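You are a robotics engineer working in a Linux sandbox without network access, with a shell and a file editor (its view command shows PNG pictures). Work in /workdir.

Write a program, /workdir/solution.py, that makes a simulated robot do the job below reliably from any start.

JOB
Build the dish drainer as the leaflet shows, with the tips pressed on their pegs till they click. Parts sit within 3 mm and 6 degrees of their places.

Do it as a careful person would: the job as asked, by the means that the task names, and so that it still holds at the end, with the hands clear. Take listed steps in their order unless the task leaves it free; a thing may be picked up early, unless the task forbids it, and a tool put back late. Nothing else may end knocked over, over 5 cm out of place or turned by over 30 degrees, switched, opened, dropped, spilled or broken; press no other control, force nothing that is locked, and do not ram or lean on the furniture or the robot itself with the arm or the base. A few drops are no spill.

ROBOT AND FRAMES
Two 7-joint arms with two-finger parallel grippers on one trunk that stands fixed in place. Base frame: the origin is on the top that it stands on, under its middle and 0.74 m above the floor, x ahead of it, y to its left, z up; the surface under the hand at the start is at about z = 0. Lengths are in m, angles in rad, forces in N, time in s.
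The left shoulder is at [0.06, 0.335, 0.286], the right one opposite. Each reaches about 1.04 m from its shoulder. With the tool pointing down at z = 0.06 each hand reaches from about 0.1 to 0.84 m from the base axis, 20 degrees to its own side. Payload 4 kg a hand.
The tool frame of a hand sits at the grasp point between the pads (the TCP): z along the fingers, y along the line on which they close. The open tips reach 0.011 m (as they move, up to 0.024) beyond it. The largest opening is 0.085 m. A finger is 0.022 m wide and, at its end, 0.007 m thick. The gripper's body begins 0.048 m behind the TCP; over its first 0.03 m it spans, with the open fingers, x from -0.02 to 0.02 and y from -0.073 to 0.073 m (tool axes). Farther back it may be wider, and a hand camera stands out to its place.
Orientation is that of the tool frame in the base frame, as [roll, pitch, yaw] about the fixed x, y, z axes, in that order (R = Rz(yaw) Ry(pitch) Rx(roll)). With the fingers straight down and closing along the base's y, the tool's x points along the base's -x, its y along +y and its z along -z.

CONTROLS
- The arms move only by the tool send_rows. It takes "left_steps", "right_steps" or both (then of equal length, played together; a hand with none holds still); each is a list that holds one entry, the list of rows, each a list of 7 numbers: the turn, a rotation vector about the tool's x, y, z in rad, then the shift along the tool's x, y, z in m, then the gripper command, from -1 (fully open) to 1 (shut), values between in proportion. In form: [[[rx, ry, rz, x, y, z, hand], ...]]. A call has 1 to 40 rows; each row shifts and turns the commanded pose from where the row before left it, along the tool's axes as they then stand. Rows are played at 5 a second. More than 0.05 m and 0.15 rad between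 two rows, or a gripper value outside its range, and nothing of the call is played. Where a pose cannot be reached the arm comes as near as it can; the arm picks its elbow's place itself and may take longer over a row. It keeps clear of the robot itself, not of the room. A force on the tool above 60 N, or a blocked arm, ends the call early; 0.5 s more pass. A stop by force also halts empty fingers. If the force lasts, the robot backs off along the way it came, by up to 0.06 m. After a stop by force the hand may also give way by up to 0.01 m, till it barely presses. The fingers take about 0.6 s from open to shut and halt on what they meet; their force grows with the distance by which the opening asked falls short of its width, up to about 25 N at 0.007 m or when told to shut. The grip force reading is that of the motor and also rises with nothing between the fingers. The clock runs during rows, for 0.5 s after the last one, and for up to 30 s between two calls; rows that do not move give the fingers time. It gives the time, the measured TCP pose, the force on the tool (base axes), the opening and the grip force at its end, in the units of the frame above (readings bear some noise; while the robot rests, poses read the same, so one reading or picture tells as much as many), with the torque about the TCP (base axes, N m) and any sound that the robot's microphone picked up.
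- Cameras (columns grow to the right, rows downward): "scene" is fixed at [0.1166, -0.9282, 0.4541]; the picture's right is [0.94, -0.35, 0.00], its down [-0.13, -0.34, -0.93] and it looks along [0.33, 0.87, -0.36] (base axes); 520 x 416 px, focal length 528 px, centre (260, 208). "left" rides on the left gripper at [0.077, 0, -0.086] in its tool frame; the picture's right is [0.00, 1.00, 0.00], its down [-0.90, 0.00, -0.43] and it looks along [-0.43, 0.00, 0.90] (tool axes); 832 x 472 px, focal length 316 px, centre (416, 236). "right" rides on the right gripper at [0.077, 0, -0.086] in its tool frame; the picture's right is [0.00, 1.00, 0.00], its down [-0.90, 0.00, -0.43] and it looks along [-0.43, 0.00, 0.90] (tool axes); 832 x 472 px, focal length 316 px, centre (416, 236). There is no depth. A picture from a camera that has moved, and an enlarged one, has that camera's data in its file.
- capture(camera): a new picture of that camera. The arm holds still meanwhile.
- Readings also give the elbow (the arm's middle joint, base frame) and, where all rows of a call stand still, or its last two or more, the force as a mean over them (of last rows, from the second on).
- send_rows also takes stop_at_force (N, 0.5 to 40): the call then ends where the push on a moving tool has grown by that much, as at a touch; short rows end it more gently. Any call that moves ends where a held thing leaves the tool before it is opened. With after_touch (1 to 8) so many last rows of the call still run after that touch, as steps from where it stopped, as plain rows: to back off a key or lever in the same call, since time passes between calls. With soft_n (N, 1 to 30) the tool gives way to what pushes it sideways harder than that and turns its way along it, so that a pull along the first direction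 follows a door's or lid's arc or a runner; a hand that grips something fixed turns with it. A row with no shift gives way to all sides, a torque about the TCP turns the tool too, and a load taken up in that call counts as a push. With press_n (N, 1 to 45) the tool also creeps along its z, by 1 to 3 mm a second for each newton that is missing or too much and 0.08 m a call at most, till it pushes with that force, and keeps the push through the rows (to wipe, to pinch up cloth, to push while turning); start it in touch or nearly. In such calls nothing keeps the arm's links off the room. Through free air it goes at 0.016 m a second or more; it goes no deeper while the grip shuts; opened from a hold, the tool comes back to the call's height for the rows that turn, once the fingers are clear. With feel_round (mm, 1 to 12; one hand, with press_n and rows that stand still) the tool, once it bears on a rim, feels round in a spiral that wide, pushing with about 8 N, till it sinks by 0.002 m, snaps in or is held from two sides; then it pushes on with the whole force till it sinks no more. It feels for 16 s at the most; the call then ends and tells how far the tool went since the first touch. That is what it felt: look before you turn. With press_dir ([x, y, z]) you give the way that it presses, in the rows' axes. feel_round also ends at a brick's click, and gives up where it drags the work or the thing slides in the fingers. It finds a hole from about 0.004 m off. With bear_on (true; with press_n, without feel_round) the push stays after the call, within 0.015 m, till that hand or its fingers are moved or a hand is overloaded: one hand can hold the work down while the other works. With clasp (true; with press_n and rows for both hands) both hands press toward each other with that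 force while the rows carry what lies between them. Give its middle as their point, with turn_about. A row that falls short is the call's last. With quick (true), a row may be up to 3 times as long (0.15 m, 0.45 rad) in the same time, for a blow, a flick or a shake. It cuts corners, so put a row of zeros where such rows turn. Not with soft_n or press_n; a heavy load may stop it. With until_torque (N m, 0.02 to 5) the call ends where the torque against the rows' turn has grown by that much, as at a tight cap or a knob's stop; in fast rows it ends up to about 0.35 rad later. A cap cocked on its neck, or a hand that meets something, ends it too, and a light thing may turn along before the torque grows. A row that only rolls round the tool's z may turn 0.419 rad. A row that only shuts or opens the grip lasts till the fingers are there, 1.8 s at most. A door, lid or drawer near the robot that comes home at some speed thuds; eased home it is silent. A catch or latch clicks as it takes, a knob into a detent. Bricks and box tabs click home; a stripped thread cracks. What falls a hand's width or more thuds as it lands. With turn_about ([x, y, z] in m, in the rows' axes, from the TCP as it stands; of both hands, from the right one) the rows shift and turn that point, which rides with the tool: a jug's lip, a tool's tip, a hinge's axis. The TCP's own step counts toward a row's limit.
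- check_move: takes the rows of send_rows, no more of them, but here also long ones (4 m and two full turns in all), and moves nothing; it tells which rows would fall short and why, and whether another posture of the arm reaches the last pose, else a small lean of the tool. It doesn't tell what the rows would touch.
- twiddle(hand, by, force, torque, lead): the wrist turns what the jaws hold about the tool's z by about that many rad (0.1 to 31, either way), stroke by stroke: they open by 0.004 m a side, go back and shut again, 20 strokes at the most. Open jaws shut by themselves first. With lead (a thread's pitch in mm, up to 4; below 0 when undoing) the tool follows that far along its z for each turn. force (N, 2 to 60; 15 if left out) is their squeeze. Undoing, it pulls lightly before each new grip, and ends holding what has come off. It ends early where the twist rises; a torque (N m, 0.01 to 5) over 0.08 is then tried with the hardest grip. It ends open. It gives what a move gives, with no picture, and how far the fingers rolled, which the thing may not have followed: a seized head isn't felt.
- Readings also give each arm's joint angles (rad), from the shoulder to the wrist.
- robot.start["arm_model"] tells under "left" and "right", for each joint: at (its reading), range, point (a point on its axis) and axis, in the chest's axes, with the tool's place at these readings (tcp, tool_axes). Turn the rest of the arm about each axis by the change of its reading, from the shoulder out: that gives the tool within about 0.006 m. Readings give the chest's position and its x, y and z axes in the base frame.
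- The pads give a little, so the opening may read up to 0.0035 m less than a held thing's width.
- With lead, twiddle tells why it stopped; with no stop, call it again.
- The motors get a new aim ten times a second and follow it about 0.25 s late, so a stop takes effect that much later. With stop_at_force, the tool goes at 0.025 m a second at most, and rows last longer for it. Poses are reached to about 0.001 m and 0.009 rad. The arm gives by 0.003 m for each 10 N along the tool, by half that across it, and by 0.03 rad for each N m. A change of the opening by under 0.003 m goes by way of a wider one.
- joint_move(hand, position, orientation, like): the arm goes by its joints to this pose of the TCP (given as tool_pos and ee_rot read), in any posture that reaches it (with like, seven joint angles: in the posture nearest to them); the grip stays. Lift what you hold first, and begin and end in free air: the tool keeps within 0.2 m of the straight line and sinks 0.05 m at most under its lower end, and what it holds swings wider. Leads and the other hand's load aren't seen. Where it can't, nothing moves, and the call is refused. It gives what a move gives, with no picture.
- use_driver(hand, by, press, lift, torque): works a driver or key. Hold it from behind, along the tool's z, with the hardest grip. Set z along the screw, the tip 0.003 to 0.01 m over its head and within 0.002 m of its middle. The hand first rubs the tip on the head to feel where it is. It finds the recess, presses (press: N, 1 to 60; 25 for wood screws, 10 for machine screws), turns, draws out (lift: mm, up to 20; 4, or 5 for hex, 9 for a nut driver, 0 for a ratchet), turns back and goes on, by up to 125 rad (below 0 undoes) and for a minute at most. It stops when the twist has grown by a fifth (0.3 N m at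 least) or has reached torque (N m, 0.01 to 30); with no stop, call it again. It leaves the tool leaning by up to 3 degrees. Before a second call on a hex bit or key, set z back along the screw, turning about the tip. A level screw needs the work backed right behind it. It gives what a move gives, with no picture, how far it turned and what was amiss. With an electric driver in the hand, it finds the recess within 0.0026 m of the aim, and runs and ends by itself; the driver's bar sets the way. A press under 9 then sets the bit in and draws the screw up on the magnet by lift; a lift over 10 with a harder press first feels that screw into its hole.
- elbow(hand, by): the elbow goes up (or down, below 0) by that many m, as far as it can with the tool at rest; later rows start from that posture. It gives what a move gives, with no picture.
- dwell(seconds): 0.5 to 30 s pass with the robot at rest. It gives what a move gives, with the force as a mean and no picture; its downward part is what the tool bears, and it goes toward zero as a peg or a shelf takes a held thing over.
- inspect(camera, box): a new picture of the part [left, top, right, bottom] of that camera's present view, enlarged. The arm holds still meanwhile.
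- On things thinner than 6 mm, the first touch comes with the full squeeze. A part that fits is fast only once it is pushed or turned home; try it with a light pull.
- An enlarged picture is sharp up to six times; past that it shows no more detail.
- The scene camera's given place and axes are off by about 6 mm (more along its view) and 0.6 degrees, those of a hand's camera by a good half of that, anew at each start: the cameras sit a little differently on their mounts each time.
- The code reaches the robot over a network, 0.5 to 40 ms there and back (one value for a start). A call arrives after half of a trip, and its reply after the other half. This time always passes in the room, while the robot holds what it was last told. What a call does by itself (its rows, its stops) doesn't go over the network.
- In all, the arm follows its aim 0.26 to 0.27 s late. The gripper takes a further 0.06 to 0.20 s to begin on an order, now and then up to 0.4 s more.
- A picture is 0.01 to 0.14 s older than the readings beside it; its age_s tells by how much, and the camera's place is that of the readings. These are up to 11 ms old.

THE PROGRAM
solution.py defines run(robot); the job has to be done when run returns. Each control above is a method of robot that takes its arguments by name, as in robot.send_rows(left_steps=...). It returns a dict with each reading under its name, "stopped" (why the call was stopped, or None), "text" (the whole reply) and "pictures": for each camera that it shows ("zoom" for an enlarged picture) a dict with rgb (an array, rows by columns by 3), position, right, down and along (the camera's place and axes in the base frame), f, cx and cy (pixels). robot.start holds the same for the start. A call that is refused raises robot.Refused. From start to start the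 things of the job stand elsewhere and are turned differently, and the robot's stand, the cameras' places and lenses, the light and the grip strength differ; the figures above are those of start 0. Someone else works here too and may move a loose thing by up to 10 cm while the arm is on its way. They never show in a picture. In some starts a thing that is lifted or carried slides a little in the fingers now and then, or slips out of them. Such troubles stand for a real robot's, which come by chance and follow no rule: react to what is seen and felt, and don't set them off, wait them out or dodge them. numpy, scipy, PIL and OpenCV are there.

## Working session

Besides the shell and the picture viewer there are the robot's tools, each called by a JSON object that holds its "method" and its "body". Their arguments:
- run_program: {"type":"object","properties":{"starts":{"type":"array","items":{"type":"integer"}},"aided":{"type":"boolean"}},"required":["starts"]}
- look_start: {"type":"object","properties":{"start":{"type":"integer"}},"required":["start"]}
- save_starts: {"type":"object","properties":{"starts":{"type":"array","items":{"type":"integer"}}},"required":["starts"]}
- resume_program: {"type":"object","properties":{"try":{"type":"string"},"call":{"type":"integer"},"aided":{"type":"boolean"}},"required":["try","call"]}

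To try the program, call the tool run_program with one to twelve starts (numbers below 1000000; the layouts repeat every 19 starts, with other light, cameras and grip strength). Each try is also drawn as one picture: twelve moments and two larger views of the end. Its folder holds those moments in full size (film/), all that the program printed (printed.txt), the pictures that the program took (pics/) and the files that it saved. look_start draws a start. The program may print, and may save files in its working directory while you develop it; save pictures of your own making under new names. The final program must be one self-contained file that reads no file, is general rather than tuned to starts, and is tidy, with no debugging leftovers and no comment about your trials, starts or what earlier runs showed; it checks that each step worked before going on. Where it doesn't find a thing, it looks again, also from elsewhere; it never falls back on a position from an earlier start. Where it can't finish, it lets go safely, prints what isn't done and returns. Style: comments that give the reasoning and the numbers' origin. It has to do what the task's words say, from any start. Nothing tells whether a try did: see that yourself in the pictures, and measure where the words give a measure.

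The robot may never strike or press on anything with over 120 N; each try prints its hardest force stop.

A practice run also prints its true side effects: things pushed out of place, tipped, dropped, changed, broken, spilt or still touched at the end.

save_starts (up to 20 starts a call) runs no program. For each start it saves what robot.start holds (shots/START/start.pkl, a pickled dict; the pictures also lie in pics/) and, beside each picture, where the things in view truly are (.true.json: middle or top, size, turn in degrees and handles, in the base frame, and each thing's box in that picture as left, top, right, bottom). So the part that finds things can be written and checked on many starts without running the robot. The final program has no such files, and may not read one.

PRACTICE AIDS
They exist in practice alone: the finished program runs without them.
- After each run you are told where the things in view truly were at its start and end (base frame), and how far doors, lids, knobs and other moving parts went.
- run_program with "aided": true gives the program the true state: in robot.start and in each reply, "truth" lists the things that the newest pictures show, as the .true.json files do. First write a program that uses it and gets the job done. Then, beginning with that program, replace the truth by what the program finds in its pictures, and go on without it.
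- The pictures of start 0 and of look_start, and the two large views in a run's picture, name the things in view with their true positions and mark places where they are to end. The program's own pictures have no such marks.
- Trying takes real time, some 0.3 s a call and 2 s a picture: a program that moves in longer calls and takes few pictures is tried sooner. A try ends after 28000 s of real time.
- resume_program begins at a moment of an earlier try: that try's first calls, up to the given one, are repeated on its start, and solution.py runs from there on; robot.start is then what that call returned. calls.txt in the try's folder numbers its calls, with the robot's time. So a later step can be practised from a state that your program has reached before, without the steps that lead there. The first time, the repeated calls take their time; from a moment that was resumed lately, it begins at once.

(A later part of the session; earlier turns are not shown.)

```bash
cd /workdir; cat dev/src/g_job.py
```

```text
# ---------------------------------------------------------------------------------------------
# The job
# ---------------------------------------------------------------------------------------------

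ATTEMPTS = 10
WELL_PLACED, TOLERANCE = 2.3 * MM, 3 * MM  # a part that is further off than the first is set right
# The aim is good to about a millimetre. If it misses twice, it is shifted by this much (mm).
NUDGES = [(0, 0), (0, 0), (0, 1), (0, -1), (1, 0), (-1, 0)]


class Job(Bench):
    # Taking a part and letting it go

    def reach_in(self, grip, goal):
        """Brings the open fingers round a part by feel, truing their aim 32 mm before it."""
        arm, before = grip.arm, backed(goal, 0.032)
        if not arm.send(arm.rows(straight(arm.pose, before, 5 * MM, 0.05)), stop_at_force=8):
            arm.settle(before, within=0.8 * MM)
            if not arm.feel(goal[:3, 3] - arm.pose[:3, 3], 6) and distance(arm.pose, goal) > 3 * MM:
                arm.settle(goal, within=1.5 * MM)
        if distance(arm.pose, goal) > 4 * MM:
            note('  blocked !!', (arm.pose - goal)[:3, 3] * 1000)  # LOG
            arm.failed.append(goal)
            raise self.lose(grip.thing, "the fingers met something on their way to it")

    def shut(self, grip, goal):
        arm = grip.arm
        if grip.site.flat:
            arm.feel([0, 0, -6 * MM], 2, MM)
        arm.set_opening(0)
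        note('  closed', arm.opening * 1000, arm.read('grip_force'), arm.read('force'), (arm.pose - goal)[:3, 3] * 1000)  # LOG
        if arm.opening < EMPTY or abs(arm.opening - grip.site.width) > 3.5 * MM:
            arm.set_opening(grip.opening)
            raise self.lose(grip.thing, "the fingers did not shut on it")
        # The pads square the part up and centre it; along them it stays where it was.
        grip.held = shift(*(inverse(arm.pose) @ goal)[:3, 3] * [1, 0, 1]) @ grip.held
        grip.thing.holder = None
        self.grip = grip

    def take(self, grip):
        """Grips a part and lifts it. Someone may move it meanwhile, so it is looked at from close
        by and once more between the fingers."""
        arm, thing = grip.arm, grip.thing
        note('  grip', arm.side, 'cost', grip.cost, 'site', grip.site.frame[:3, 3] * 1000, grip.opening * 1000, grip.short * 1000, pp(grip.tool_for(grip.start)), pp(grip.tool_for(grip.goal)), self.state['clock'])  # LOG
        thing.pose = grip.start
        self.take_over(arm)
        arm.set_opening(grip.opening)
        self.go(arm, backed(grip.tool_for(thing.pose), 0.07))
        view = arm.look(thing.corners())
        refit(thing, [view], self.things(), 6)
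        note('  pre-pick', pp(inverse(grip.start) @ thing.pose))  # LOG
        if is_gone(thing, [view], self.things()):
            raise self.lose(thing, "it is not where it was")
        grip.start, goal = thing.pose, grip.tool_for(thing.pose)
        if hand_clearance(goal, grip.opening, cloud_of(self.things(thing))) < -MM:
            raise Trouble("the hand has no room there")
        self.reach_in(grip, goal)
        if is_gone(thing, [arm.look(thing.corners())], self.things(), 0.6):  # it is dark there
            raise self.lose(thing, "it is not between the fingers")
        self.shut(grip, goal)
        stuck = arm.feel([0, 0, 0.035], 20, 5 * MM)
        self.move(arm, [])
        if stuck:
            arm.failed.append(goal)
            self.let_go()
            raise self.lose(thing, "it is caught on something")

    def withdraw(self, grip):
        arm = grip.arm
        arm.set_opening(min(grip.site.width + EXIT_ROOM, FULL_OPENING))
        self.move(arm, straight(arm.pose, backed(arm.pose, 0.07), 0.015))

    def let_go(self):
        grip, self.grip = self.grip, None
        grip.thing.pose = grip.arm.pose @ grip.held
        self.withdraw(grip)

    def hand_over(self, seat):
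        """Passes the held part to the other hand, which takes it from its top."""
        given = self.grip
        thing, arm = given.thing, self.other(given.arm)
        self.go(given.arm, given.tool_for(given.goal))
        self.measure_held(given.arm.look(), True)
        grip = seat_grip([arm], thing, seat.pose(self.tray), cloud_of(self.things(thing)),
                         giver=given.arm.hand())
        if grip is None:
            given.arm.failed.append(given.arm.pose)
            raise Trouble("the other hand can't take it over")
        note('  taker', arm.side, 'cost', grip.cost, 'site', grip.site.frame[:3, 3] * 1000, pp(grip.tool_for(grip.start)), pp(grip.tool_for(grip.goal)), self.state['clock'])  # LOG
        likeness = inverse(thing.pose) @ grip.start
        self.take_over(arm)
        arm.set_opening(grip.opening)
        self.go(arm, backed(grip.tool_for(grip.start), 0.07))
        self.measure_held(arm.look(thing.corners()), True)
        goal = grip.tool_for(thing.pose @ likeness)
        self.reach_in(grip, goal)
        self.shut(grip, goal)
        # If it should not go in, it can't be set down where it was taken.
        spots = free_poses(thing.kind, np.eye(4), self.area, cloud_of(self.things(thing)))
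        grip.start = min(spots, key=lambda spot: pose_cost(arm, grip.tool_for(spot)))
        self.withdraw(given)
        self.take_over(arm)

    def measure_held(self, view, search):
        """Finds the part in the fingers. Between flat pads it can slide and pitch; it can also
        roll on a hoop's round sleeve or in a small pinch. `search` is for when it may have done
        so. Gives the share of its outline that lies on edges."""
        grip = self.grip
        thing, pads = grip.thing, grip.site.frame
        believed = grip.arm.pose @ grip.held
        loose = thing.kind.endswith("hoop") or grip.site.flat
        rolls = (0, -4, 4, -8, 8, -13, 13) if loose and thing.kind != "peg" else (0,)
        starts = [believed] + [believed @ shift(z=-3 * MM) @ about(pads, turn(roll * DEG, pitch * DEG))
                               for roll in rolls for pitch in (0, -8, 8) if search]
        spread = spread_of(2, 0.7, 2, 3 if loose else 0.7, 3.5, 1.5 if grip.site.flat else 0.7)
        thing.pose, share, length = best_fit(thing.kind, starts, [view], self.things(thing),
                                             spread * (1 if search else 0.6), pads)
        change = step_of(inverse(believed @ pads) @ thing.pose @ pads)  # LOG
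        note('  held', change * [1e3, 1e3, 1e3, 57.3, 57.3, 57.3], share, length, view.number, '!!' if np.abs(change / spread_of(2, 2, 2, 2.5, 2.5, 2.5)).max() > 1 else '')  # LOG
        grip.held = inverse(grip.arm.pose) @ thing.pose
        return share

    def sink(self, goal, height, force, stride):
        """Lowers the part to `height` over where the tool's pose `goal` has it, or till it meets
        something. Gives how far over that place it then is."""
        grip = self.grip
        foot = grip.held[:3, 3]

        def gap():
            return apply(grip.arm.pose, foot)[2] - apply(goal, foot)[2]

        if gap() > height:
            grip.arm.feel([0, 0, height - gap()], force, stride)
            self.check_hold()
        note('  sink', round(height * 1000), force, '->', (apply(grip.arm.pose, foot) - apply(goal, foot)) * 1000, grip.arm.read('force'))  # LOG
        return gap()

    def set_down(self, pose, short=0.0):
        """Puts the held part down at a pose outside the drainer. It may tip or roll there, so it
        has to be looked for afterwards."""
        grip = self.grip
        self.take_over(grip.arm)
        self.go(grip.arm, raised(grip.tool_for(pose), 0.04))
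        self.measure_held(grip.arm.look(), True)
        goal = grip.tool_for(pose)
        grip.arm.settle(raised(goal, 0.03), grip.held[:3, 3])
        self.sink(goal, short or -2 * MM, 3, 2 * MM)
        self.lose(grip.thing, "")
        self.let_go()

    def shove(self, thing):
        """Pushes a part that no hand can get round to where it has more room."""
        stroke = shove_for(self.arms, thing, cloud_of(self.things(thing)))
        if stroke is None:
            self.lose(thing, "")
            raise DeadEnd("there is none that a hand can get at")
        arm, first, last = stroke
        note('  shove !!', arm.side, pp(first), pp(last))  # LOG
        self.take_over(arm)
        arm.set_opening(0)
        self.go(arm, raised(first, 0.09))
        self.lose(thing, "")
        if not arm.feel([0, 0, -0.05], 4, 5 * MM):
            arm.settle(raised(first, 0.04))
            # Only a touch tells the floor's height well enough to get hold of a flat divider.
            arm.feel([0, 0, -0.044], 2, 1.5 * MM)
            arm.follow([raised(arm.pose, 1.5 * MM)])
        if distance(arm.pose, first) < 5 * MM:
            arm.feel((last - first)[:3, 3], 4)
            arm.follow([shift(*(first - last)[:3, 3] * 2 * MM / distance(first, last)) @ arm.pose])
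        else:
            arm.failed.append(first)
        note('  shoved to', pp(arm.pose), arm.read('force'))  # LOG
        self.move(arm, straight(arm.pose, raised(arm.pose, 0.13), 0.015))

    # Putting it in

    def home_for(self, seat, thing):
        return nearest_like(seat.kind, seat.pose(self.tray), thing.pose)

    def aim(self, seat, nudge):
        """Measures the part in the fingers and its seat in one enlarged picture, so that the
        errors of arm and camera cancel, and puts the part 4 mm over the seat's mouth. Gives the
        tool's pose with the part at home."""
        grip = self.grip
        arm, thing = grip.arm, grip.thing
        for _ in range(3):
            home = self.home_for(seat, thing)
            before = grip.tool_for(home)
            view = arm.look(np.vstack([thing.corners(), Thing(thing.kind, home).corners(),
                                       box_round(home, 45, 45, (20,))]))
            if self.measure_held(view, False) < 0.7:
                self.measure_held(view, True)
            for base in seat.bases(self.tray):
                pose, share, length = fit(base, [view], self.things(), spread_of(1.5, 1.5, yaw=0.4),
                                          2.5 * MM, shift(*home[:3, 3]))
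                note('  base', base.kind, (pp(pose) - pp(base.pose))[[0, 1, 5]], share, length)  # LOG
                if share > 0.6:
                    base.pose = pose
            goal = grip.tool_for(self.home_for(seat, thing))
            aside = shift(*home[:3, :2] @ nudge * MM)
            arm.settle(aside @ raised(goal, seat.depth + 0.004), grip.held[:3, 3])
            self.check_hold()
            if distance(goal, before) < 2 * MM:
                break
        return goal

    def enter(self, seat, goal):
        """Tells whether the part went 5 mm into its seat."""
        inside = seat.depth - 5 * MM
        if self.sink(goal, inside, 3, 1.2 * MM) < inside + 1.5 * MM:
            return True
        note('  on the rim !!')  # LOG
        if seat.kind.endswith("hoop"):
            # Feeling round would turn it in the fingers; a little more push may slide it in.
            return self.sink(goal, inside, 6, 1.2 * MM) < inside + 1.5 * MM
        self.grip.arm.press(3, 2, feel_round=3)
        return self.sink(goal, inside, 3, 1.2 * MM) < inside + 2.5 * MM

    def push_home(self, seat, goal):
        """Brings a part that has entered its seat down. Tells whether it may be let go."""
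        arm = self.grip.arm
        if seat.kind == "tip":
            # Lifting a tip that is on would draw the peg out, so it is let go in any case.
            arm.heard = ""
            for force in (4, 10, 14, 18, 24):
                if "snap" not in arm.heard:
                    self.sink(goal, -8 * MM if force > 4 else 0, force, 2 * MM)
            seat.clicked = "snap" in arm.heard
            return True
        # The arm drifts sideways under load, so the last bit is taken slowly and lightly.
        for _ in range(3):
            if self.sink(goal, 3 * MM, 5, 2.5 * MM) < 4.5 * MM \
                    and self.sink(goal, -2 * MM, 2.5, 1 * MM) < 2.5 * MM:
                break
            note('  stuck !!')  # LOG
            arm.press(4, 6, soft_n=1.5)
        else:
            return False
        if seat.kind.endswith("hoop"):
            # The holes' play lets a hoop lean by 4 degrees. A slight twist lays its legs along
            # the holes' walls, and it then stays upright.
            arm.twist(0.12)
        return True

    def place(self, seat):
        grip = self.grip
        arm = grip.arm
        for attempt, nudge in enumerate(NUDGES):
            over = raised(grip.tool_for(nearest_like(seat.kind, seat.pose(self.tray), grip.goal)),
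                          seat.depth + 0.04)
            if attempt == 0 or distance(arm.pose, over) > 0.03:
                self.go(arm, over)
            view = arm.look()
            self.measure_held(view, True)
            if not self.follow_drainer(view) and attempt % 2 == 0:
                self.find_drainer_again()
                continue
            over = raised(grip.tool_for(self.home_for(seat, grip.thing)), seat.depth + 0.008)
            self.move(arm, straight(arm.pose, over, 0.012, 0.05))
            goal = self.aim(seat, nudge)
            if self.enter(seat, goal) and self.push_home(seat, goal):
                return
            note('  again !!')  # LOG
            height = goal[2, 3] + seat.depth + 0.03 - arm.pose[2, 3]
            self.move(arm, straight(arm.pose, raised(arm.pose, height), 0.005))
        arm.failed.append(over)
        raise Trouble("it does not go in")

    # Checking it

    def misfit(self, seat, thing, views):
        """Finds a part in its seat and gives how far its middle is from its place, or None if the
        views show that it isn't there."""
        home = self.home_for(seat, thing)
        pivot = shift(z=seat.depth / 2)
        hoop = thing.kind.endswith("hoop")
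        starts = [home @ about(pivot, turn(x=roll * DEG)) for roll in ((0, -3, 3) if hoop else (0,))]
        spread = spread_of(1, 1, 0.7, 2, 1, 0 if thing.kind in ROUND_KINDS else 2)
        pose, share, length = best_fit(thing.kind, starts + [thing.pose], views, self.things(thing),
                                       spread, pivot)
        seen = Thing(thing.kind, pose)
        miss = np.linalg.norm(seen.middle() - Thing(thing.kind, home).middle())
        note('  placed', seat.name, pp(inverse(home) @ pose), 'miss', miss * 1000, share, length, '!!' if miss > WELL_PLACED else '')  # LOG
        if is_gone(seen, views, self.things(thing)):
            return None
        # A part that sits well stands level, whatever tilt the fit has left.
        thing.pose = pose if hoop or miss > WELL_PLACED else shift(*(pose - home)[:2, 3]) @ home
        return miss

    def correct(self, seat, thing):
        """Takes hold of a part that stands badly in its seat and pushes it home again. The fingers
        come upright, halfway between where it is and where it belongs."""
        home = self.home_for(seat, thing)
        upright = Thing(thing.kind, raised(home, max(thing.pose[2, 3] - home[2, 3], 0)))
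        grip = choose_grip(self.arms, upright, firm_sites(thing.kind), [home],
                           cloud_of(self.things(thing)), EASY)
        if grip is None:
            note('  no grip to correct !!')  # LOG
            return False
        arm, grip.thing = grip.arm, thing
        note('  correcting', arm.side, grip.cost, grip.opening)  # LOG
        pinch = apply(grip.start, grip.site.frame[:3, 3])
        aside = (apply(thing.pose @ inverse(upright.pose), pinch) - pinch) * [0.5, 0.5, 1]
        pick = shift(*aside) @ grip.tool_for(grip.start)
        self.take_over(arm)
        arm.set_opening(grip.opening)
        self.go(arm, backed(pick, 0.05))
        self.reach_in(grip, pick)
        self.shut(grip, pick)
        self.check_hold()
        goal = grip.tool_for(self.home_for(seat, thing))
        arm.settle(raised(goal, max(arm.pose[2, 3] - goal[2, 3], 2 * MM)))
        self.push_home(seat, goal)
        self.let_go()
        return True

    def finish(self, seat, thing, views=None):
        """Checks a part that is in its seat and sets it right."""
        miss = 0.0
        for attempt in range(4):
            if seat.clicked:
                thing.pose, miss = seat.pose(self.tray), 0.0
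                break
            miss = self.misfit(seat, thing, views or [self.working.look(thing.corners())])
            if miss is None:
                raise self.lose(thing, "it is not in its seat")
            good = miss < WELL_PLACED and seat.kind != "tip"
            if good or attempt == 3 or not self.correct(seat, thing):
                break
            views = None
        self.loose.remove(thing)
        seat.part = thing
        seat.done = miss < TOLERANCE and (seat.clicked or seat.kind != "tip")

    # Choosing what to do next

    def is_in(self, seat, thing):
        x, y, z = (thing.pose - seat.pose(self.tray))[:3, 3]
        return lean(thing.pose) < 12 * DEG and np.hypot(x, y) < 6 * MM and z < seat.depth - 4 * MM

    def next_grip(self, seat, parts):
        """The best grip on one of the parts, and where it leads: to the "seat", to the other
        "hand" or to the "table". A part that has fallen over or onto the tray comes first, since
        it may be in the way."""
        home = seat.pose(self.tray)
        fallen = [thing for thing in parts if lean(thing.pose) > 15 * DEG or (
            np.abs(apply(inverse(self.tray.pose), thing.middle())[:2]) < (0.18, 0.105)).all()]
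        for group in (fallen, [thing for thing in parts if thing not in fallen]):
            clouds = [cloud_of(self.things(thing)) for thing in group]
            best, limit = None, DEAREST
            for plan, leads_to in ((seat_grip, "seat"), (handover_grip, "hand")):
                for thing, cloud in zip(group, clouds):
                    grip = plan(self.arms, thing, home, cloud, limit)
                    if grip:
                        best, limit = (grip, leads_to), grip.cost
                if limit < EASY:
                    break
            for thing, cloud in zip(group, clouds):
                if limit > 3 * EASY:
                    grip = stopover_grip(self.arms, thing, home, cloud, self.area)
                    if grip and (grip.cost < limit or not best):
                        return grip, "table"
            if best:
                return best
        return None, None

    def advance(self, seat):
        """Does the next thing that brings a part nearer to the seat."""
        if self.grip:
            self.set_down(self.grip.start)
        if not self.astray and not any(thing.kind == seat.kind for thing in self.loose):
            self.astray = Thing(seat.kind, self.tray.pose)
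        if self.astray:
            self.search()
        self.take_over(self.working)
        parts = [thing for thing in self.loose if thing.kind == seat.kind]
        for thing in parts:
            if self.is_in(seat, thing):
                return self.finish(seat, thing, self.look_round(thing.middle(), 0.14, thing.corners()))
        if parts:
            grip, leads_to = self.next_grip(seat, parts)
            if grip is None:
                return self.shove(parts[-1])
            note('  leads to', leads_to) if leads_to != 'seat' else None  # LOG
            self.take(grip)
            if leads_to == "table":
                return self.set_down(grip.goal, grip.short)
            if leads_to == "hand":
                self.hand_over(seat)
            self.place(seat)
            self.let_go()
            self.finish(seat, grip.thing)

    def fill(self, seat):
        dead_ends = 0
        for _ in range(ATTEMPTS):
            if seat.part or dead_ends == 2:
                return
            try:
                self.advance(seat)
            except Trouble as trouble:
                print(f"{seat.name}: {trouble}")
                dead_ends += isinstance(trouble, DeadEnd)
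                arm = self.working
                if not (self.grip and self.grip.arm is arm) and self.is_out(arm):
                    arm.follow(straight(arm.pose, backed(arm.pose, 0.05), 0.015))
                checkpoint(self.working.robot, self, 'trouble')  # LOG

    def inspect(self):
        """Later work may have shifted a part, so those that carry no others are looked at again
        at the end. The tips are known to be on by their clicks."""
        views = self.look_round(self.tray.middle(), 0.24, box_round(self.tray.pose, 175, 100, (0, 115)))
        for view in views:
            self.follow_drainer(view)
        bases = [base for seat in self.seats if seat.part for base in seat.on]
        for seat in self.seats:
            if seat.part and not seat.clicked and seat not in bases:
                miss = self.misfit(seat, seat.part, views)
                if miss is None or miss > TOLERANCE:
                    self.loose.append(seat.part)
                    seat.part, seat.done = None, False
                    self.fill(seat)

    def stand_clear(self):
        """Lets go of what may still be held, once it bears on something, and parks the hand."""
        if self.grip:
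            self.grip.arm.feel([0, 0, -self.grip.arm.pose[2, 3]], 3)
            self.let_go()
        if self.working:
            self.take_over(self.working)
            self.go(self.working, self.rest_pose(self.working))

    def build(self):
        self.get_bearings()
        for seat in self.seats:
            checkpoint(self.working.robot, self, seat.name)  # LOG
            note(seat.name)  # LOG
            if all(base.part for base in seat.on):
                self.fill(seat)
        if self.grip:
            self.set_down(self.grip.start)
        checkpoint(self.working.robot, self, 'inspect')  # LOG
        self.inspect()


def run(robot):
    robot = Counting(robot)  # LOG
    job = Job(robot)
    for step in (job.build, job.stand_clear):
        try:
            step()
        except Trouble as trouble:
            print(trouble)
    undone = [seat.name for seat in job.seats if not seat.done]
    print(f"Not done: {', '.join(undone)}." if undone else "The drainer is built.")
```

```bash
cd /workdir; cat dev/drops.py; cat dev/hooks.py; cat dev/pb.sh dev/pl.sh dev/ck.sh; cat tmp/t25.py; cat tmp/sets.py
```

```text
# ---- practice only: lets parts fall on purpose, to try the recovery ----
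import os, traceback
_rng = np.random.default_rng()
DROP = dict(kinds=(), armed=False, done=set(), limit=2300)
_follow = Arm.follow
def follow(self, poses):
    if DROP['armed'] and len(poses) > 4:
        DROP['armed'] = False
        rows = self.rows(poses) + [STILL + [self.grip_order]] * 3
        k = int(_rng.integers(0, len(rows) - 6))
        for row in rows[k:k + 4]:
            row[6] = float(1 - 2 * (self.opening + 0.014) / FULL_OPENING)
        note('  LET FALL at row', k, 'of', len(rows))
        return self.send(rows)
    return _follow(self, poses)
Arm.follow = follow
_place = Job.place
def place(self, seat):
    if seat.kind in DROP['kinds'] and seat.name not in DROP['done']:
        DROP['done'].add(seat.name); DROP['armed'] = True
    return _place(self, seat)
Job.place = place
_advance = Job.advance
def advance(self, seat):
    if time.time() - _t0 > DROP['limit']: raise TimeoutError
    return _advance(self, seat)
Job.advance = advance
def run(robot):
    robot = Counting(robot); job = Job(robot)
    import re; mode = MODES[int(re.findall(r'\d+', os.getcwd())[-1]) % len(MODES)]
    note('MODE', mode, os.getcwd())
    DROP['kinds'], skip = mode
    _fill = job.fill
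    try:
        job.get_bearings()
        for seat in job.seats:
            if seat.kind in skip: continue
            checkpoint(robot, job, seat.name); note(seat.name)
            if all(base.part for base in seat.on): job.fill(seat)
        job.stand_clear()
    except TimeoutError: print('time limit')
    except Exception: note(traceback.format_exc()); print('CRASH')
    print('done:', *[s.name for s in job.seats if s.done])
HOOPS = ('low hoop', 'tall hoop')
MODES = [(HOOPS, ()), (('peg', 'tip'), HOOPS + ('rail',)), (('cup', 'divider'), HOOPS + ('rail',))]


# ---- practice only ----
import pickle, time
_t0 = time.time()
_look = Arm.look
_count = [0]
_tag = ['']
def _saving_look(self, points=None):
    v = _look(self, points)
    _count[0] += 1
    v.number = _count[0]
    pickle.dump(dict(side=self.side, jpg=cv2.imencode('.jpg', v.rgb.astype(np.uint8), [cv2.IMWRITE_JPEG_QUALITY, 98, cv2.IMWRITE_JPEG_SAMPLING_FACTOR, cv2.IMWRITE_JPEG_SAMPLING_FACTOR_444])[1], stated=v.stated, f=v.stated_focal, centre=v.centre, tool=v.tool, opening=self.opening, offset=self.lens.offset, scale=self.lens.scale, tag=_tag[0]), open(f'v{_count[0]:03d}.pkl', 'wb'))
    return v
Arm.look = _saving_look
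np.set_printoptions(suppress=True, precision=4, linewidth=200)
_print = print
def note(*a):
    with open('log.txt','a') as f: _print(*[np.round(x,2) if isinstance(x,(np.ndarray,float,np.floating)) else x for x in a], file=f)
def print(*a):
    note('PRINT', *a); _print(*[str(x)[:90] for x in a])
def pp(pose):
    return np.r_[pose[:3,3]*1000, Rotation.from_matrix(pose[:3,:3]).as_euler('xyz')/DEG]
def from_truth(truth):
    names={'drainer rail':'rail','tall plate hoop':'tall hoop','low plate hoop':'low hoop','glass peg':'peg','peg tip':'tip','cutlery cup':'cup','cup divider':'divider'}
    out=[]
    for t in truth:
        k=names.get(t['name'])
        if k: out.append(Thing(k,shift(t['centre'][0],t['centre'][1],t['foot_top_z'][0])@turn(z=(t['yaw']+(90 if k=='cup' else 0))*DEG)))
    return out

_fit = fit
_fits = []
def fit(thing, views, others, spread, reach=4 * MM, frame=None):
    r = _fit(thing, views, others, spread, reach, frame)
    with open('fits.pkl', 'ab') as f:
        pickle.dump(dict(kind=thing.kind, start=thing.pose, views=[v.number for v in views], others=[(o.kind, o.pose) for o in others if o is not thing], spread=spread, reach=reach, frame=frame, result=r), f)
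    return r

import base64, zlib, io
class Counting:
    def __init__(self, robot, n=0): self._r = robot; self.calls = n; self.start = robot.start; self.Refused = robot.Refused
    def __getattr__(self, name):
        f = getattr(self._r, name)
        def g(*a, **k):
            self.calls += 1
            return f(*a, **k)
        return g
class _P(pickle.Pickler):
    def persistent_id(self, o):
        if isinstance(o, Counting): return ('robot',)
        if isinstance(o, list):
            for k, v in SHAPES.items():
                if o is v: return ('shape', k)
        if isinstance(o, type) and globals().get(o.__name__) is o and o.__name__ in ('Job','Arm','Lens','Thing','Seat','Solid','Grip','View','Site'): return ('class', o.__name__)
        if isinstance(o, np.ndarray) and o.ndim == 3 and o.size > 100000: return ('image', o.shape)
def checkpoint(robot, obj, name=''):
    b = io.BytesIO(); _P(b).dump(obj)
    open(f'ck{robot.calls:04d}.bin', 'wb').write(zlib.compress(b.getvalue()))
    note('CHECKPOINT', robot.calls, name, 'real', int(time.time() - _t0))
def restore(robot, text):
    class U(pickle.Unpickler):
        def persistent_load(self, p):
            return robot if p[0] == 'robot' else SHAPES[p[1]] if p[0] == 'shape' else globals()[p[1]] if p[0] == 'class' else np.zeros(p[1], np.uint8)
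    return U(io.BytesIO(zlib.decompress(base64.b64decode(text)))).load()
#!/bin/bash
# brief log: only the lines about trouble and recovery
cat /workdir/runs/$1*/log.txt | tr -s ' ' | awk '/^ grip/{g=$0;next} /leads to/{l=1} l&&g{print g; l=0} {g=""} /^(rail|hoop|peg|tip|cup|divider)( [0-9])?$|PRINT|settle|taker|leads to|!!|STOPPED|found/' | grep -v 'DROPPED\|slipped out' | cut -c1-${2:-130}
#!/bin/bash
cat /workdir/runs/$1*/log.txt | tr -s ' ' | cut -c1-${2:-200}
#!/bin/bash
# ck.sh RUN CALL : appends the checkpoint to solution.py
f=$(ls /workdir/runs/$1*/ck$(printf %04d $2).bin)
echo "CK_CALL=$2" >> /workdir/solution.py
echo "CK='$(base64 -w0 $f)'" >> /workdir/solution.py
from sets import *
CASES=[('020_start129',181,(43,44,45)),('020_start132',None,(27,28,29)),('020_start134',None,(43,44,45)),('020_start129',596,(138,139,140))]
def ckbefore(r,n):
    """checkpoint in force when view n was taken"""
    last=None
    for l in open(rundir(r)+'/log.txt'):
        if l.startswith('CHECKPOINT'): last=int(l.split()[1])
        if 'settle' in l and ('[%d,'%n) in l: return last
if __name__=='__main__':
  ims=[]
  for r,c,ns_ in CASES:
    j=loadck(ns,r,ckbefore(r,ns_[0])); kind=j.astray.kind; known=j.drainer()+j.loose+j.fixtures
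    vs=[vw(r,n) for n in ns_]
    for v in vs:
        pixel=(v.camera[2,3]-.03)/v.focal
        fresh,tops=colour_votes(v,kind,known,pixel); im=v.rgb.astype(np.uint8).copy()
        im[tops>=1]=im[tops>=1]//2+np.uint8([0,0,120]); im[fresh>0]=(255,0,0); ims.append(im)
    area=np.clip(area_round(j.astray.middle(),.25),*j.area)
    print(r,[(np.average(p,0,w).round(3).tolist(),int(w.sum())) for p,w in blobs(kind,vs,known,area)])
  sheet(ims,'a',3,0.72)
import sys,time,json,itertools; sys.path.insert(0,'/workdir/dev')
from ut import *
import ut
ns=full(); globals().update({k:v for k,v in ns.items() if k not in ('view','print')})
vw=lambda r,n: ut.view(ns,r,n)
def truth(s):
    T={}
    for f in glob.glob(f'/workdir/shots/{s%19}/pics/*.true.json'):
        for t in json.load(open(f))['things']: T[(t['name'],tuple(t['centre']))]=t
    return list(T.values())
def survey(run):
    d=rundir(run); vs=[vw(run,k) for k in range(1,7)]
    for f in sorted(glob.glob(d+'/v*.pkl'))[::-1]:
        p=pickle.load(open(f,'rb'))
        for v in vs:
            if v.side==p['side'] and v.lens.scale==1: v.lens.offset=p['offset']; v.lens.scale=p['scale']
        if all(v.lens.scale!=1 for v in vs): break
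    for k,v in enumerate(vs): v.number=k+1
    return vs
RUNS=['015_start%d'%s for s in (101,102,103)]+['017_start%d'%s for s in range(105,117) if s!=108]
```

```bash
cd /workdir; ls runs | tail -8; dev/pl.sh 021_start135 170 | grep -v -E "^ *(sink|base|held|drainer)" | awk '/^hoop 1$/{p=1} p' | head -70
```

```text
020_start133
020_start134
021_start135
021_start136
021_start137
021_start138
021_start139
021_start140
hoop 1
 grip left cost 0.35 site [ 0. 0. 105.] 24.0 0.0 [413.87 333.58 122.59 178.35 -0. -88.38] [414.2 159.53 123.22 180. 0. -0.04] 614.8
 pre-pick [ 3.68 -0.66 -0.04 -1.31 -0.01 -0.14]
 there? [ 0.02 -0.03 0.01 -0.02 -0. -0.02] 0.24 -0.1 0.32 68 !!
PRINT hoop 1: it is not where it was
CHECKPOINT 321 trouble real 686
 found full hoop holder with low hoop, tall hoop (410 333 0 | 0 0 -88) 0.81
 settle tall hoop [408.38 338.32 16.13 0.53 -1.79 90.98] 0.47 0.39 low 14.74 False [69, 70, 71]
 settle tall hoop [406.88 336.81 -0.2 0. -0. 91.3 ] 0.65 0.53 low -0.0 True [69, 70, 71]
 settle tall hoop [404.92 337.28 8.3 0. -0. 91.27] 0.77 0.96 low 8.5 True [69, 70, 71]
 outline sleeve of tall hoop [404.7 337.34 112.95] 1.82
 outline sleeve of tall hoop [404.65 337.65 113.1 ] 1.85
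 settle tall hoop [411.27 337.43 8.48 -3.58 -0.18 91.45] 0.89 0.97 low 8.44 True [72, 73, 74]
 settle tall hoop [406.85 336.8 -0.2 -0. -0. 91.27] 0.68 0.52 low 0.0 True [72, 73, 74]
 settle tall hoop [404.8 336.81 8.3 -0. -0. 91.51] 0.79 0.96 low 8.5 True [72, 73, 74]
 outline sleeve of tall hoop [404.7 337.17 112.93] 1.82
 outline sleeve of tall hoop [404.76 337.16 112.62] 1.86
 settle tall hoop [411.63 337.4 7.95 -3.73 -0.07 91.53] 0.89 0.97 low 8.01 True [81, 82, 83]
 settle tall hoop [406.82 336.95 -0.2 -0. -0. 91.36] 0.68 0.49 low 0.0 True [81, 82, 83]
 settle tall hoop [405.04 336.85 8.3 -0. -0. 91.41] 0.79 0.97 low 8.5 True [81, 82, 83]
 outline sleeve of tall hoop [404.7 337.17 112.93] 1.82
 outline sleeve of tall hoop [404.73 337.62 112.75] 1.88
 outline sleeve of tall hoop [413.95 324.56 76.19] 1.0
 settle tall hoop [411.42 337.45 8.04 -3.63 -0.11 91.54] 0.9 0.97 low 8.07 True [91, 92, 93]
 settle tall hoop [406.8 336.89 -0.2 -0. -0. 91.48] 0.7 0.5 low 0.0 True [91, 92, 93]
 settle tall hoop [404.99 336.79 8.3 -0. -0. 91.52] 0.81 0.97 low 8.5 True [91, 92, 93]
PRINT hoop 1: the tall hoop that is missing was not found
CHECKPOINT 413 trouble real 1037
 there? [ 0.23 -1.28 -0.5 0.04 0.59 0.08] 1.0 0.96 1.01 95 
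 settle tall hoop [427.82 9.68 -3.26 8.75 -1.39 -89.9 ] 0.29 -0.07 low -4.46 False [94, 95, 96]
 settle tall hoop [420.29 9.13 -0.19 0.03 -0.01 -89.16] 0.28 -0.02 low 0.0 False [94, 95, 96]
 settle tall hoop [417.24 11.07 8.31 0.03 -0.01 -89.26] 0.27 -0.06 low 8.5 False [94, 95, 96]
 outline sleeve of tall hoop [ 541.66 -213.13 33.27] 1.76
 outline sleeve of tall hoop [396.33 113.51 49.72] 1.08
 outline sleeve of tall hoop [418.88 84.47 103.08] 1.07
 settle tall hoop [ 536.37 -214.19 136.92 178.31 1.51 144.03] 0.16 0.1 low 25.04 False [97, 98, 99]
 settle tall hoop [ 533.32 -219.18 110.15 172.51 0. 142.19] 0.16 -0.04 low 0.0 True [97, 98, 99]
 settle tall hoop [ 533.45 -218.98 118.65 172.51 0. 142.43] 0.18 -0.05 low 8.5 False [97, 98, 99]
 outline sleeve of tall hoop [411.85 82.52 103.65] 1.07
 settle tall hoop [354.86 88.48 18.55 6.68 32.51 5.91] 0.34 0.52 low -8.79 False [100, 101, 102]
 settle tall hoop [347.92 89.4 32.35 9.4 39.41 7.74] 0.37 0.48 low -0.0 False [100, 101, 102]
 settle tall hoop [349.58 88.98 40.85 9.4 39.41 7.14] 0.38 0.42 low 8.5 False [100, 101, 102]
 outline sleeve of tall hoop [411.14 83.5 102.65] 1.15
 settle tall hoop [474.34 95.57 14.04 -11.31 34.92 171.16] 0.41 0.38 low -15.13 False [103, 104, 105]
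 settle tall hoop [475.84 105.21 27.54 -25.17 32.6 162.57] 0.25 0.1 low 0.0 False [103, 104, 105]
 settle tall hoop [475.22 103.59 36.04 -25.17 32.6 162.65] 0.26 0.11 low 8.5 False [103, 104, 105]
 outline sleeve of tall hoop [404.71 337.32 112.64] 1.89
 outline sleeve of tall hoop [407.52 338.72 74.69] 1.51
 outline sleeve of tall hoop [404.76 337.52 112.95] 1.86
 outline sleeve of tall hoop [413.74 325. 76.01] 1.0
 settle tall hoop [411.76 337.42 8.27 -3.81 -0.09 91.51] 0.88 0.97 low 8.31 True [112, 113, 114]
 settle tall hoop [406.92 336.96 -0.2 -0. -0. 91.31] 0.67 0.5 low 0.0 True [112, 113, 114]
 settle tall hoop [404.93 336.64 8.3 -0. -0. 91.52] 0.76 0.97 low 8.5 True [112, 113, 114]
 outline sleeve of tall hoop [404.75 337.51 113.03] 1.79
 settle tall hoop [411.42 337.74 8.41 -3.62 -0.58 91.25] 0.86 0.96 low 8.03 True [115, 116, 117]
 settle tall hoop [407.12 336.7 -0.2 -0. -0. 91.16] 0.67 0.5 low 0.0 True [115, 116, 117]
 settle tall hoop [404.94 337.21 8.3 -0. -0. 91.31] 0.73 0.97 low 8.5 True [115, 116, 117]
 outline sleeve of tall hoop [404.77 337.32 112.25] 1.96
 outline sleeve of tall hoop [407.23 338.44 76.55] 1.21
 outline sleeve of tall hoop [409.58 340.7 41.32] 1.03
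 outline sleeve of tall hoop [404.71 337.49 112.91] 1.86
 settle tall hoop [411.62 337.19 8.28 -3.74 -0.04 91.49] 0.88 0.97 low 8.37 True [125, 126, 127]
 settle tall hoop [406.85 336.72 -0.2 -0. -0. 91.41] 0.66 0.52 low 0.0 True [125, 126, 127]
 settle tall hoop [404.92 336.55 8.3 -0. -0. 91.48] 0.79 0.97 low 8.5 True [125, 126, 127]
 outline sleeve of tall hoop [404.67 337.67 113.06] 1.81
 settle tall hoop [411.27 337.67 8.39 -3.58 -0.14 91.45] 0.88 0.97 low 8.4 True [128, 129, 130]
 settle tall hoop [406.97 337.06 -0.2 -0. -0. 91.36] 0.68 0.47 low 0.0 True [128, 129, 130]
 settle tall hoop [404.84 337.49 8.3 -0. -0. 91.33] 0.76 0.97 low 8.5 True [128, 129, 130]
 outline sleeve of tall hoop [404.85 337.77 113.39] 1.8
 outline sleeve of tall hoop [369.4 326.76 56.63] 1.11
```

```bash
cd /workdir; dev/pl.sh 021_start139 150 | grep -v -E "^ *(sink|base|held|drainer|there\?|outline|closed|pre-pick)" | head -120
```

```text
MODE (('peg', 'tip'), ('low hoop', 'tall hoop', 'rail')) /workdir/runs/021_start139
 found tray and rim (412 31 0 | 0 0 -89) 0.38
 found leaflet (552 7 0 | 0 0 0) 0.72 (567 164 0 | 0 0 -171) 0.21
calibrated right 4 0.85 [413.91 29.88 0.03 -0. -0. -89.81] [-0.81 1.02 0.56 -1.23 5.39 -3.21] 99.97
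calibrated left 4 0.88 [414.4 30.14 -0.04 -0. -0. -89.85] [-6.21 2.73 -0.79 0.8 3.61 -1.2 ] 99.82
 found full hoop holder (424 310 0 | 0 0 -79) 0.82
 found full peg holder (394 -213 0 | 0 0 -93) 0.81
 found rail (220 219 0 | 0 0 97) 0.93 (146 -95 0 | 0 0 96) 0.69
 found cup (605 -276 0 | 0 0 13) 0.85
 found tip (486 -369 0 | 0 0 0) 0.88 (425 -346 0 | 0 0 0) 0.88 (160 -271 0 | 0 0 0) 0.72 (551 318 0 | 0 0 0) 0.13
CHECKPOINT 52 peg 1 real 112
peg 1
 grip right cost 0.02 site [ 0. 0. 85.] 24.0 0.0 [ 394.04 -213.6 100.74 -180. -0. 116.1 ] [ 476.6 -45.7 101.15 -180. -0. 120.15] 97.9
 LET FALL at row 5 of 12
 DROPPED !! [475.33 -44.4 69.99 -0.09 0.06 -59.68] 0.0 137.0
PRINT peg 1: it slipped out of the fingers
CHECKPOINT 67 trouble real 138
 settle peg [472.86 -41.43 71.19 -0.28 4.76 -59.77] 0.05 0.0 low 70.53 False [17, 18, 19]
 settle peg [475.14 -44.88 0. -0. 0.01 -59.76] 0.05 -0.05 low 0.0 True [17, 18, 19]
 settle peg [475.14 -44.88 8.5 -0. 0.01 -59.76] 0.05 -0.05 low 8.5 True [17, 18, 19]
 settle peg [459.49 -64. 29.18 179.67 -86.8 -61.29] 0.91 0.84 low 17.77 False [20, 21, 22]
 settle peg [ 465.35 -60.63 9.14 -108.46 -84.08 -133.69] 0.3 0.22 low 0.0 False [20, 21, 22]
 settle peg [ 462.15 -61.32 17.64 -108.46 -84.08 -133.62] 0.34 0.41 low 8.5 False [20, 21, 22]
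 leads to hand
 grip right cost 6.16 site [ 0. 0. 52.] 24.0 0.0 [ 484.63 -110.55 43.94 180. -3.2 118.38] [ 400. -8.27 236.75 -180. 45. -90. ] 168.1
 taker left cost 1.93 site [ 0. 0. 85.] [398.38 31.32 257.33 180. -28.25 -88.86] [ 474.32 -47.77 103.33 180. 15. -134.81] 201.8
 placed peg 1 [-0.39 -0.09 -0.28 0.03 -0.18 -0. ] miss 0.54 1.0 0.11 
CHECKPOINT 128 peg 2 real 231
peg 2
 grip right cost 0.03 site [ 0. 0. 85.] 24.0 0.0 [ 349.82 -210.55 100.74 -180. -0. 116.1 ] [ 415.77 -49.79 101.15 -180. -0. 135.84] 240.5
 LET FALL at row 5 of 12
 DROPPED !! [415.87 -50.83 69.08 -0.03 -0.52 -43.98] 0.0 263.8
PRINT peg 2: it slipped out of the fingers
CHECKPOINT 143 trouble real 248
 settle peg [415.87 -50.83 69.08 -0.03 -0.52 -43.98] 0.0 -0.06 low 69.01 False [32, 33, 34]
 settle peg [415.57 -50.5 0. -0. -0. -43.98] 0.05 -0.01 low 0.0 True [32, 33, 34]
 settle peg [415.57 -50.5 8.5 -0. -0. -43.98] 0.05 -0.02 low 8.5 True [32, 33, 34]
 settle peg [455.63 -29.19 17.87 179.62 88.11 -67.15] 0.82 0.85 low 8.67 False [35, 36, 37]
 settle peg [ 457.45 -28.72 9.13 108.44 84.08 -137.77] 0.37 0.23 low 0.0 False [35, 36, 37]
 settle peg [ 455.61 -29.14 17.63 108.44 84.08 -138.42] 0.87 0.85 low 8.5 False [35, 36, 37]
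 leads to hand
 grip left cost 5.44 site [ 0. 0. 52.] 24.0 0.0 [434.88 19.15 33.62 180. -1.87 -66.77] [ 400. 8.27 236.75 -180. 45. 90. ] 294.4
 taker right cost 1.85 site [ 0. 0. 85.] [ 399.51 -33.81 255.26 -180. -30.04 89.91] [ 413.89 -47.96 103.26 -180. 15. 135.84] 326.6
 placed peg 2 [-0.31 0.38 0.16 -0.05 -0.19 0. ] miss 0.56 1.0 0.11 
CHECKPOINT 204 peg 3 real 340
peg 3
 grip right cost 0.59 site [ 0. 0. 85.] 24.0 0.0 [ 304.9 -207.76 100.73 -180. -0. 116.1 ] [ 353.31 -50.87 101.22 -180. 0. 135.91] 365.3
 LET FALL at row 0 of 11
 DROPPED !! [353.91 -50.77 70.7 0.32 0.11 -44.04] 0.0 380.7
PRINT peg 3: it slipped out of the fingers
CHECKPOINT 217 trouble real 357
 settle peg [355.64 -51.3 71.45 1.79 -2.41 -44.09] 0.02 -0.06 low 71.03 False [47, 48, 49]
 settle peg [352.7 -50.43 0. 0. -0. -44.04] 0.21 -0.03 low -0.0 True [47, 48, 49]
 settle peg [353.66 -50.83 8.5 0. -0. -44.05] 0.09 -0.03 low 8.5 True [47, 48, 49]
 settle peg [ 303.56 -208.2 7.79 0.03 0.12 46.99] 0.95 0.92 low 7.77 True [50, 51, 52]
 settle peg [ 303.66 -208.02 0. 0. 0. 46.92] 0.72 0.61 low 0.0 True [50, 51, 52]
 settle peg [ 303.64 -208.03 8.5 0. 0. 46.88] 0.96 0.73 low 8.5 True [50, 51, 52]
 settle peg [ 303.62 -208.17 8.07 0.02 0.06 13.57] 0.81 0.84 low 8.07 True [59, 60, 61]
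 settle peg [ 303.73 -208.22 0. 0. 0. 13.41] 0.67 0.59 low 0.0 True [59, 60, 61]
 settle peg [ 303.68 -208.18 8.5 0. 0. 13.35] 0.84 0.73 low 8.5 True [59, 60, 61]
 settle peg [ 355.57 -564.2 131.68 180. 84.18 0.82] 0.0 -0.0 low 115.88 False [62, 63, 64]
 settle peg [ 355.64 -565.27 9.15 108.54 84.08 -69.95] 0.12 -0.12 low -0.0 False [62, 63, 64]
 settle peg [ 355.36 -565.98 17.65 108.54 84.08 -68.94] 0.16 -0.12 low 8.5 False [62, 63, 64]
 settle peg [ 562.17 -567.95 76.39 0. 34.54 172.81] 0.0 -0.01 low 71.85 False [65, 66, 67]
 settle peg [ 477.06 -569.04 78.33 2.27 16.14 162.29] 0.01 0.02 low 76.09 False [68, 69, 70]
 settle peg [ 303.44 -209. 7.64 -0.34 0.46 37.74] 0.81 0.85 low 7.56 True [78, 79, 80]
 settle peg [ 303.75 -208.47 0. -0. 0. 37.81] 0.69 0.6 low 0.0 True [78, 79, 80]
 settle peg [ 303.72 -208.42 8.5 -0. 0. 38.05] 0.8 0.68 low 8.5 True [78, 79, 80]
 settle peg [ 572.31 -567.85 80.68 0. 42.33 174.01] 0.0 -0.01 low 75.3 False [81, 82, 83]
 settle peg [ 477.81 -568.3 84.52 0.82 22.74 164.71] 0.02 0.01 low 81.43 False [84, 85, 86]
 settle peg [ 378.74 -245.05 -9.81 -4.74 53.78 68.5 ] 0.02 -0.02 low -16.26 True [87, 88, 89]
PRINT peg 3: the peg that is missing was not found
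CHECKPOINT 370 trouble real 594
 settle peg [414.1 26.1 -17.97 -0. -0. -89.09] 0.0 -0.01 low -17.97 True [90, 91, 92]
 settle peg [414.1 26.1 0. 0. 0. -89.09] 0.05 -0.01 low -0.0 False [90, 91, 92]
 settle peg [414.1 26.1 8.5 0. 0. -89.09] 0.05 -0.01 low 8.5 False [90, 91, 92]
 settle peg [ 303.47 -208.53 7.85 -0.07 0.27 48.45] 0.82 0.86 low 7.81 True [93, 94, 95]
 settle peg [ 303.69 -208.31 0. -0. 0. 48.52] 0.68 0.59 low 0.0 True [93, 94, 95]
 settle peg [ 303.61 -208.3 8.5 -0. 0. 48.79] 0.92 0.82 low 8.5 True [93, 94, 95]
 settle peg [ 489.09 -565.02 116.9 0. 87.63 179.98] 0.0 -0.0 low 108.91 False [102, 103, 104]
 settle peg [ 489.03 -565.1 9.12 -108.36 84.09 71.73] 0.05 -0.16 low -0.0 False [102, 103, 104]
 settle peg [ 488.88 -570.68 17.62 -108.36 84.09 70.9 ] 0.16 -0.06 low 8.5 False [102, 103, 104]
 settle peg [ 303.9 -208.29 7.89 -0.11 -0.03 32.55] 0.78 0.8 low 7.88 True [105, 106, 107]
 settle peg [ 303.76 -208.22 0. -0. -0. 32.39] 0.66 0.58 low 0.0 True [105, 106, 107]
 settle peg [ 303.77 -208.17 8.5 -0. -0. 32.31] 0.81 0.7 low 8.5 True [105, 106, 107]
 settle peg [ 390.46 -243.78 -15.57 -4. 42.15 90.09] 0.11 -0.01 low -20.93 True [108, 109, 110]
 settle peg [ 477.76 598.15 -7.22 0. 11.93 -176.97] 0.0 0.0 low -8.88 True [111, 112, 113]
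 settle peg [ 467.62 597.62 0.01 -0. 0.09 -176.97] 0.05 0.0 low 0.0 True [111, 112, 113]
 settle peg [ 467.62 597.62 8.51 -0. 0.09 -176.97] 0.05 0.0 low 8.5 True [111, 112, 113]
 by joints !! [ 0.24 0.91 1.7 1.59 -0.9 1.66 -1.12]
PRINT peg 3: joint_move was refused: it found no way there; nothing moved
CHECKPOINT 461 trouble real 732
 by joints !! [ 0.18 0.66 1.57 1.25 -0.68 1.82 -1.36]
 settle peg [414.58 26.36 -18.04 -0. -0. -89.14] 0.0 -0.01 low -18.04 True [114, 115, 116]
 settle peg [414.58 26.36 0. -0. 0. -89.14] 0.05 -0.01 low -0.0 False [114, 115, 116]
 settle peg [414.58 26.36 8.5 -0. 0. -89.14] 0.05 -0.01 low 8.5 False [114, 115, 116]
 settle peg [ 303.69 -208.46 7.51 -0.22 0.13 48.4 ] 0.8 0.87 low 7.47 True [117, 118, 119]
 settle peg [ 303.65 -208.28 0. -0. 0. 48.5 ] 0.68 0.59 low 0.0 True [117, 118, 119]
 settle peg [ 303.6 -208.26 8.5 -0. 0. 48.61] 0.88 0.64 low 8.5 True [117, 118, 119]
 settle peg [ 303.61 -208.19 7.98 0.03 0.17 4.04] 0.96 0.96 low 7.96 True [120, 121, 122]
 settle peg [ 303.76 -208.18 0. 0. 0. 4.17] 0.75 0.63 low 0.0 True [120, 121, 122]
 settle peg [ 303.78 -208.18 8.5 0. 0. 3.97] 1.01 0.83 low 8.5 True [120, 121, 122]
 settle peg [ 414.79 -174.32 19.98 180. 58.16 66.1 ] 0.0 -0.01 low -36.33 True [123, 124, 125]
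 settle peg [ 417.22 -175.59 54.86 -170.69 58.7 74.05] 0.08 -0.04 low 0.0 True [123, 124, 125]
 settle peg [ 417.29 -175.3 63.36 -170.69 58.7 73.92] 0.08 -0.04 low 8.5 False [123, 124, 125]
 settle peg [ 303.56 -208.07 7.47 0.12 0.05 32.6 ] 0.92 0.92 low 7.45 True [132, 133, 134]
 settle peg [ 303.68 -208.1 0. 0. 0. 32.45] 0.68 0.62 low 0.0 True [132, 133, 134]
 settle peg [ 303.67 -208.08 8.5 0. 0. 32.45] 0.87 0.72 low 8.5 True [132, 133, 134]
 by joints !! [ 1.74 0.72 1.73 2.19 -0.49 1.13 -1.35]
 settle peg [ 430.8 -564.87 123.03 0. 89.47 -179.92] 0.0 -0.0 low 115.03 False [135, 136, 137]
 settle peg [ 430.93 -566.51 9.13 108.4 84.09 -69.8 ] 0.14 -0.04 low -0.0 False [135, 136, 137]
 settle peg [ 430.65 -567.93 17.63 108.4 84.09 -70.29] 0.21 -0.07 low 8.5 False [135, 136, 137]
 settle peg [ 504.52 564.32 60.92 5.02 31.36 -116.26] 0.21 -0.0 low 56.72 True [138, 139, 140]
 settle peg [ 388.45 -243.37 -9.34 1.24 41.84 90.47] 0.08 -0.02 low -14.68 True [141, 142, 143]
 settle peg [ 303.81 -208.24 8.08 -0.11 0.01 45.9 ] 0.79 0.83 low 8.07 True [151, 152, 153]
 settle peg [ 303.68 -208.16 0. -0. 0. 45.77] 0.62 0.59 low 0.0 True [151, 152, 153]
 settle peg [ 303.67 -208.09 8.5 -0. 0. 45.67] 0.8 0.7 low 8.5 True [151, 152, 153]
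 settle peg [ 544.25 -569.98 85. 1.96 22.29 165.05] 0.02 0.02 low 81.97 False [154, 155, 156]
 settle peg [ 367.56 -241.16 24.28 -169.29 73.77 -121.3 ] 0.04 -0.03 low -8.12 True [157, 158, 159]
 settle peg [ 499.51 567.28 54.93 -0.25 29.58 -116.64] 0.24 -0.0 low 50.99 True [160, 161, 162]
```

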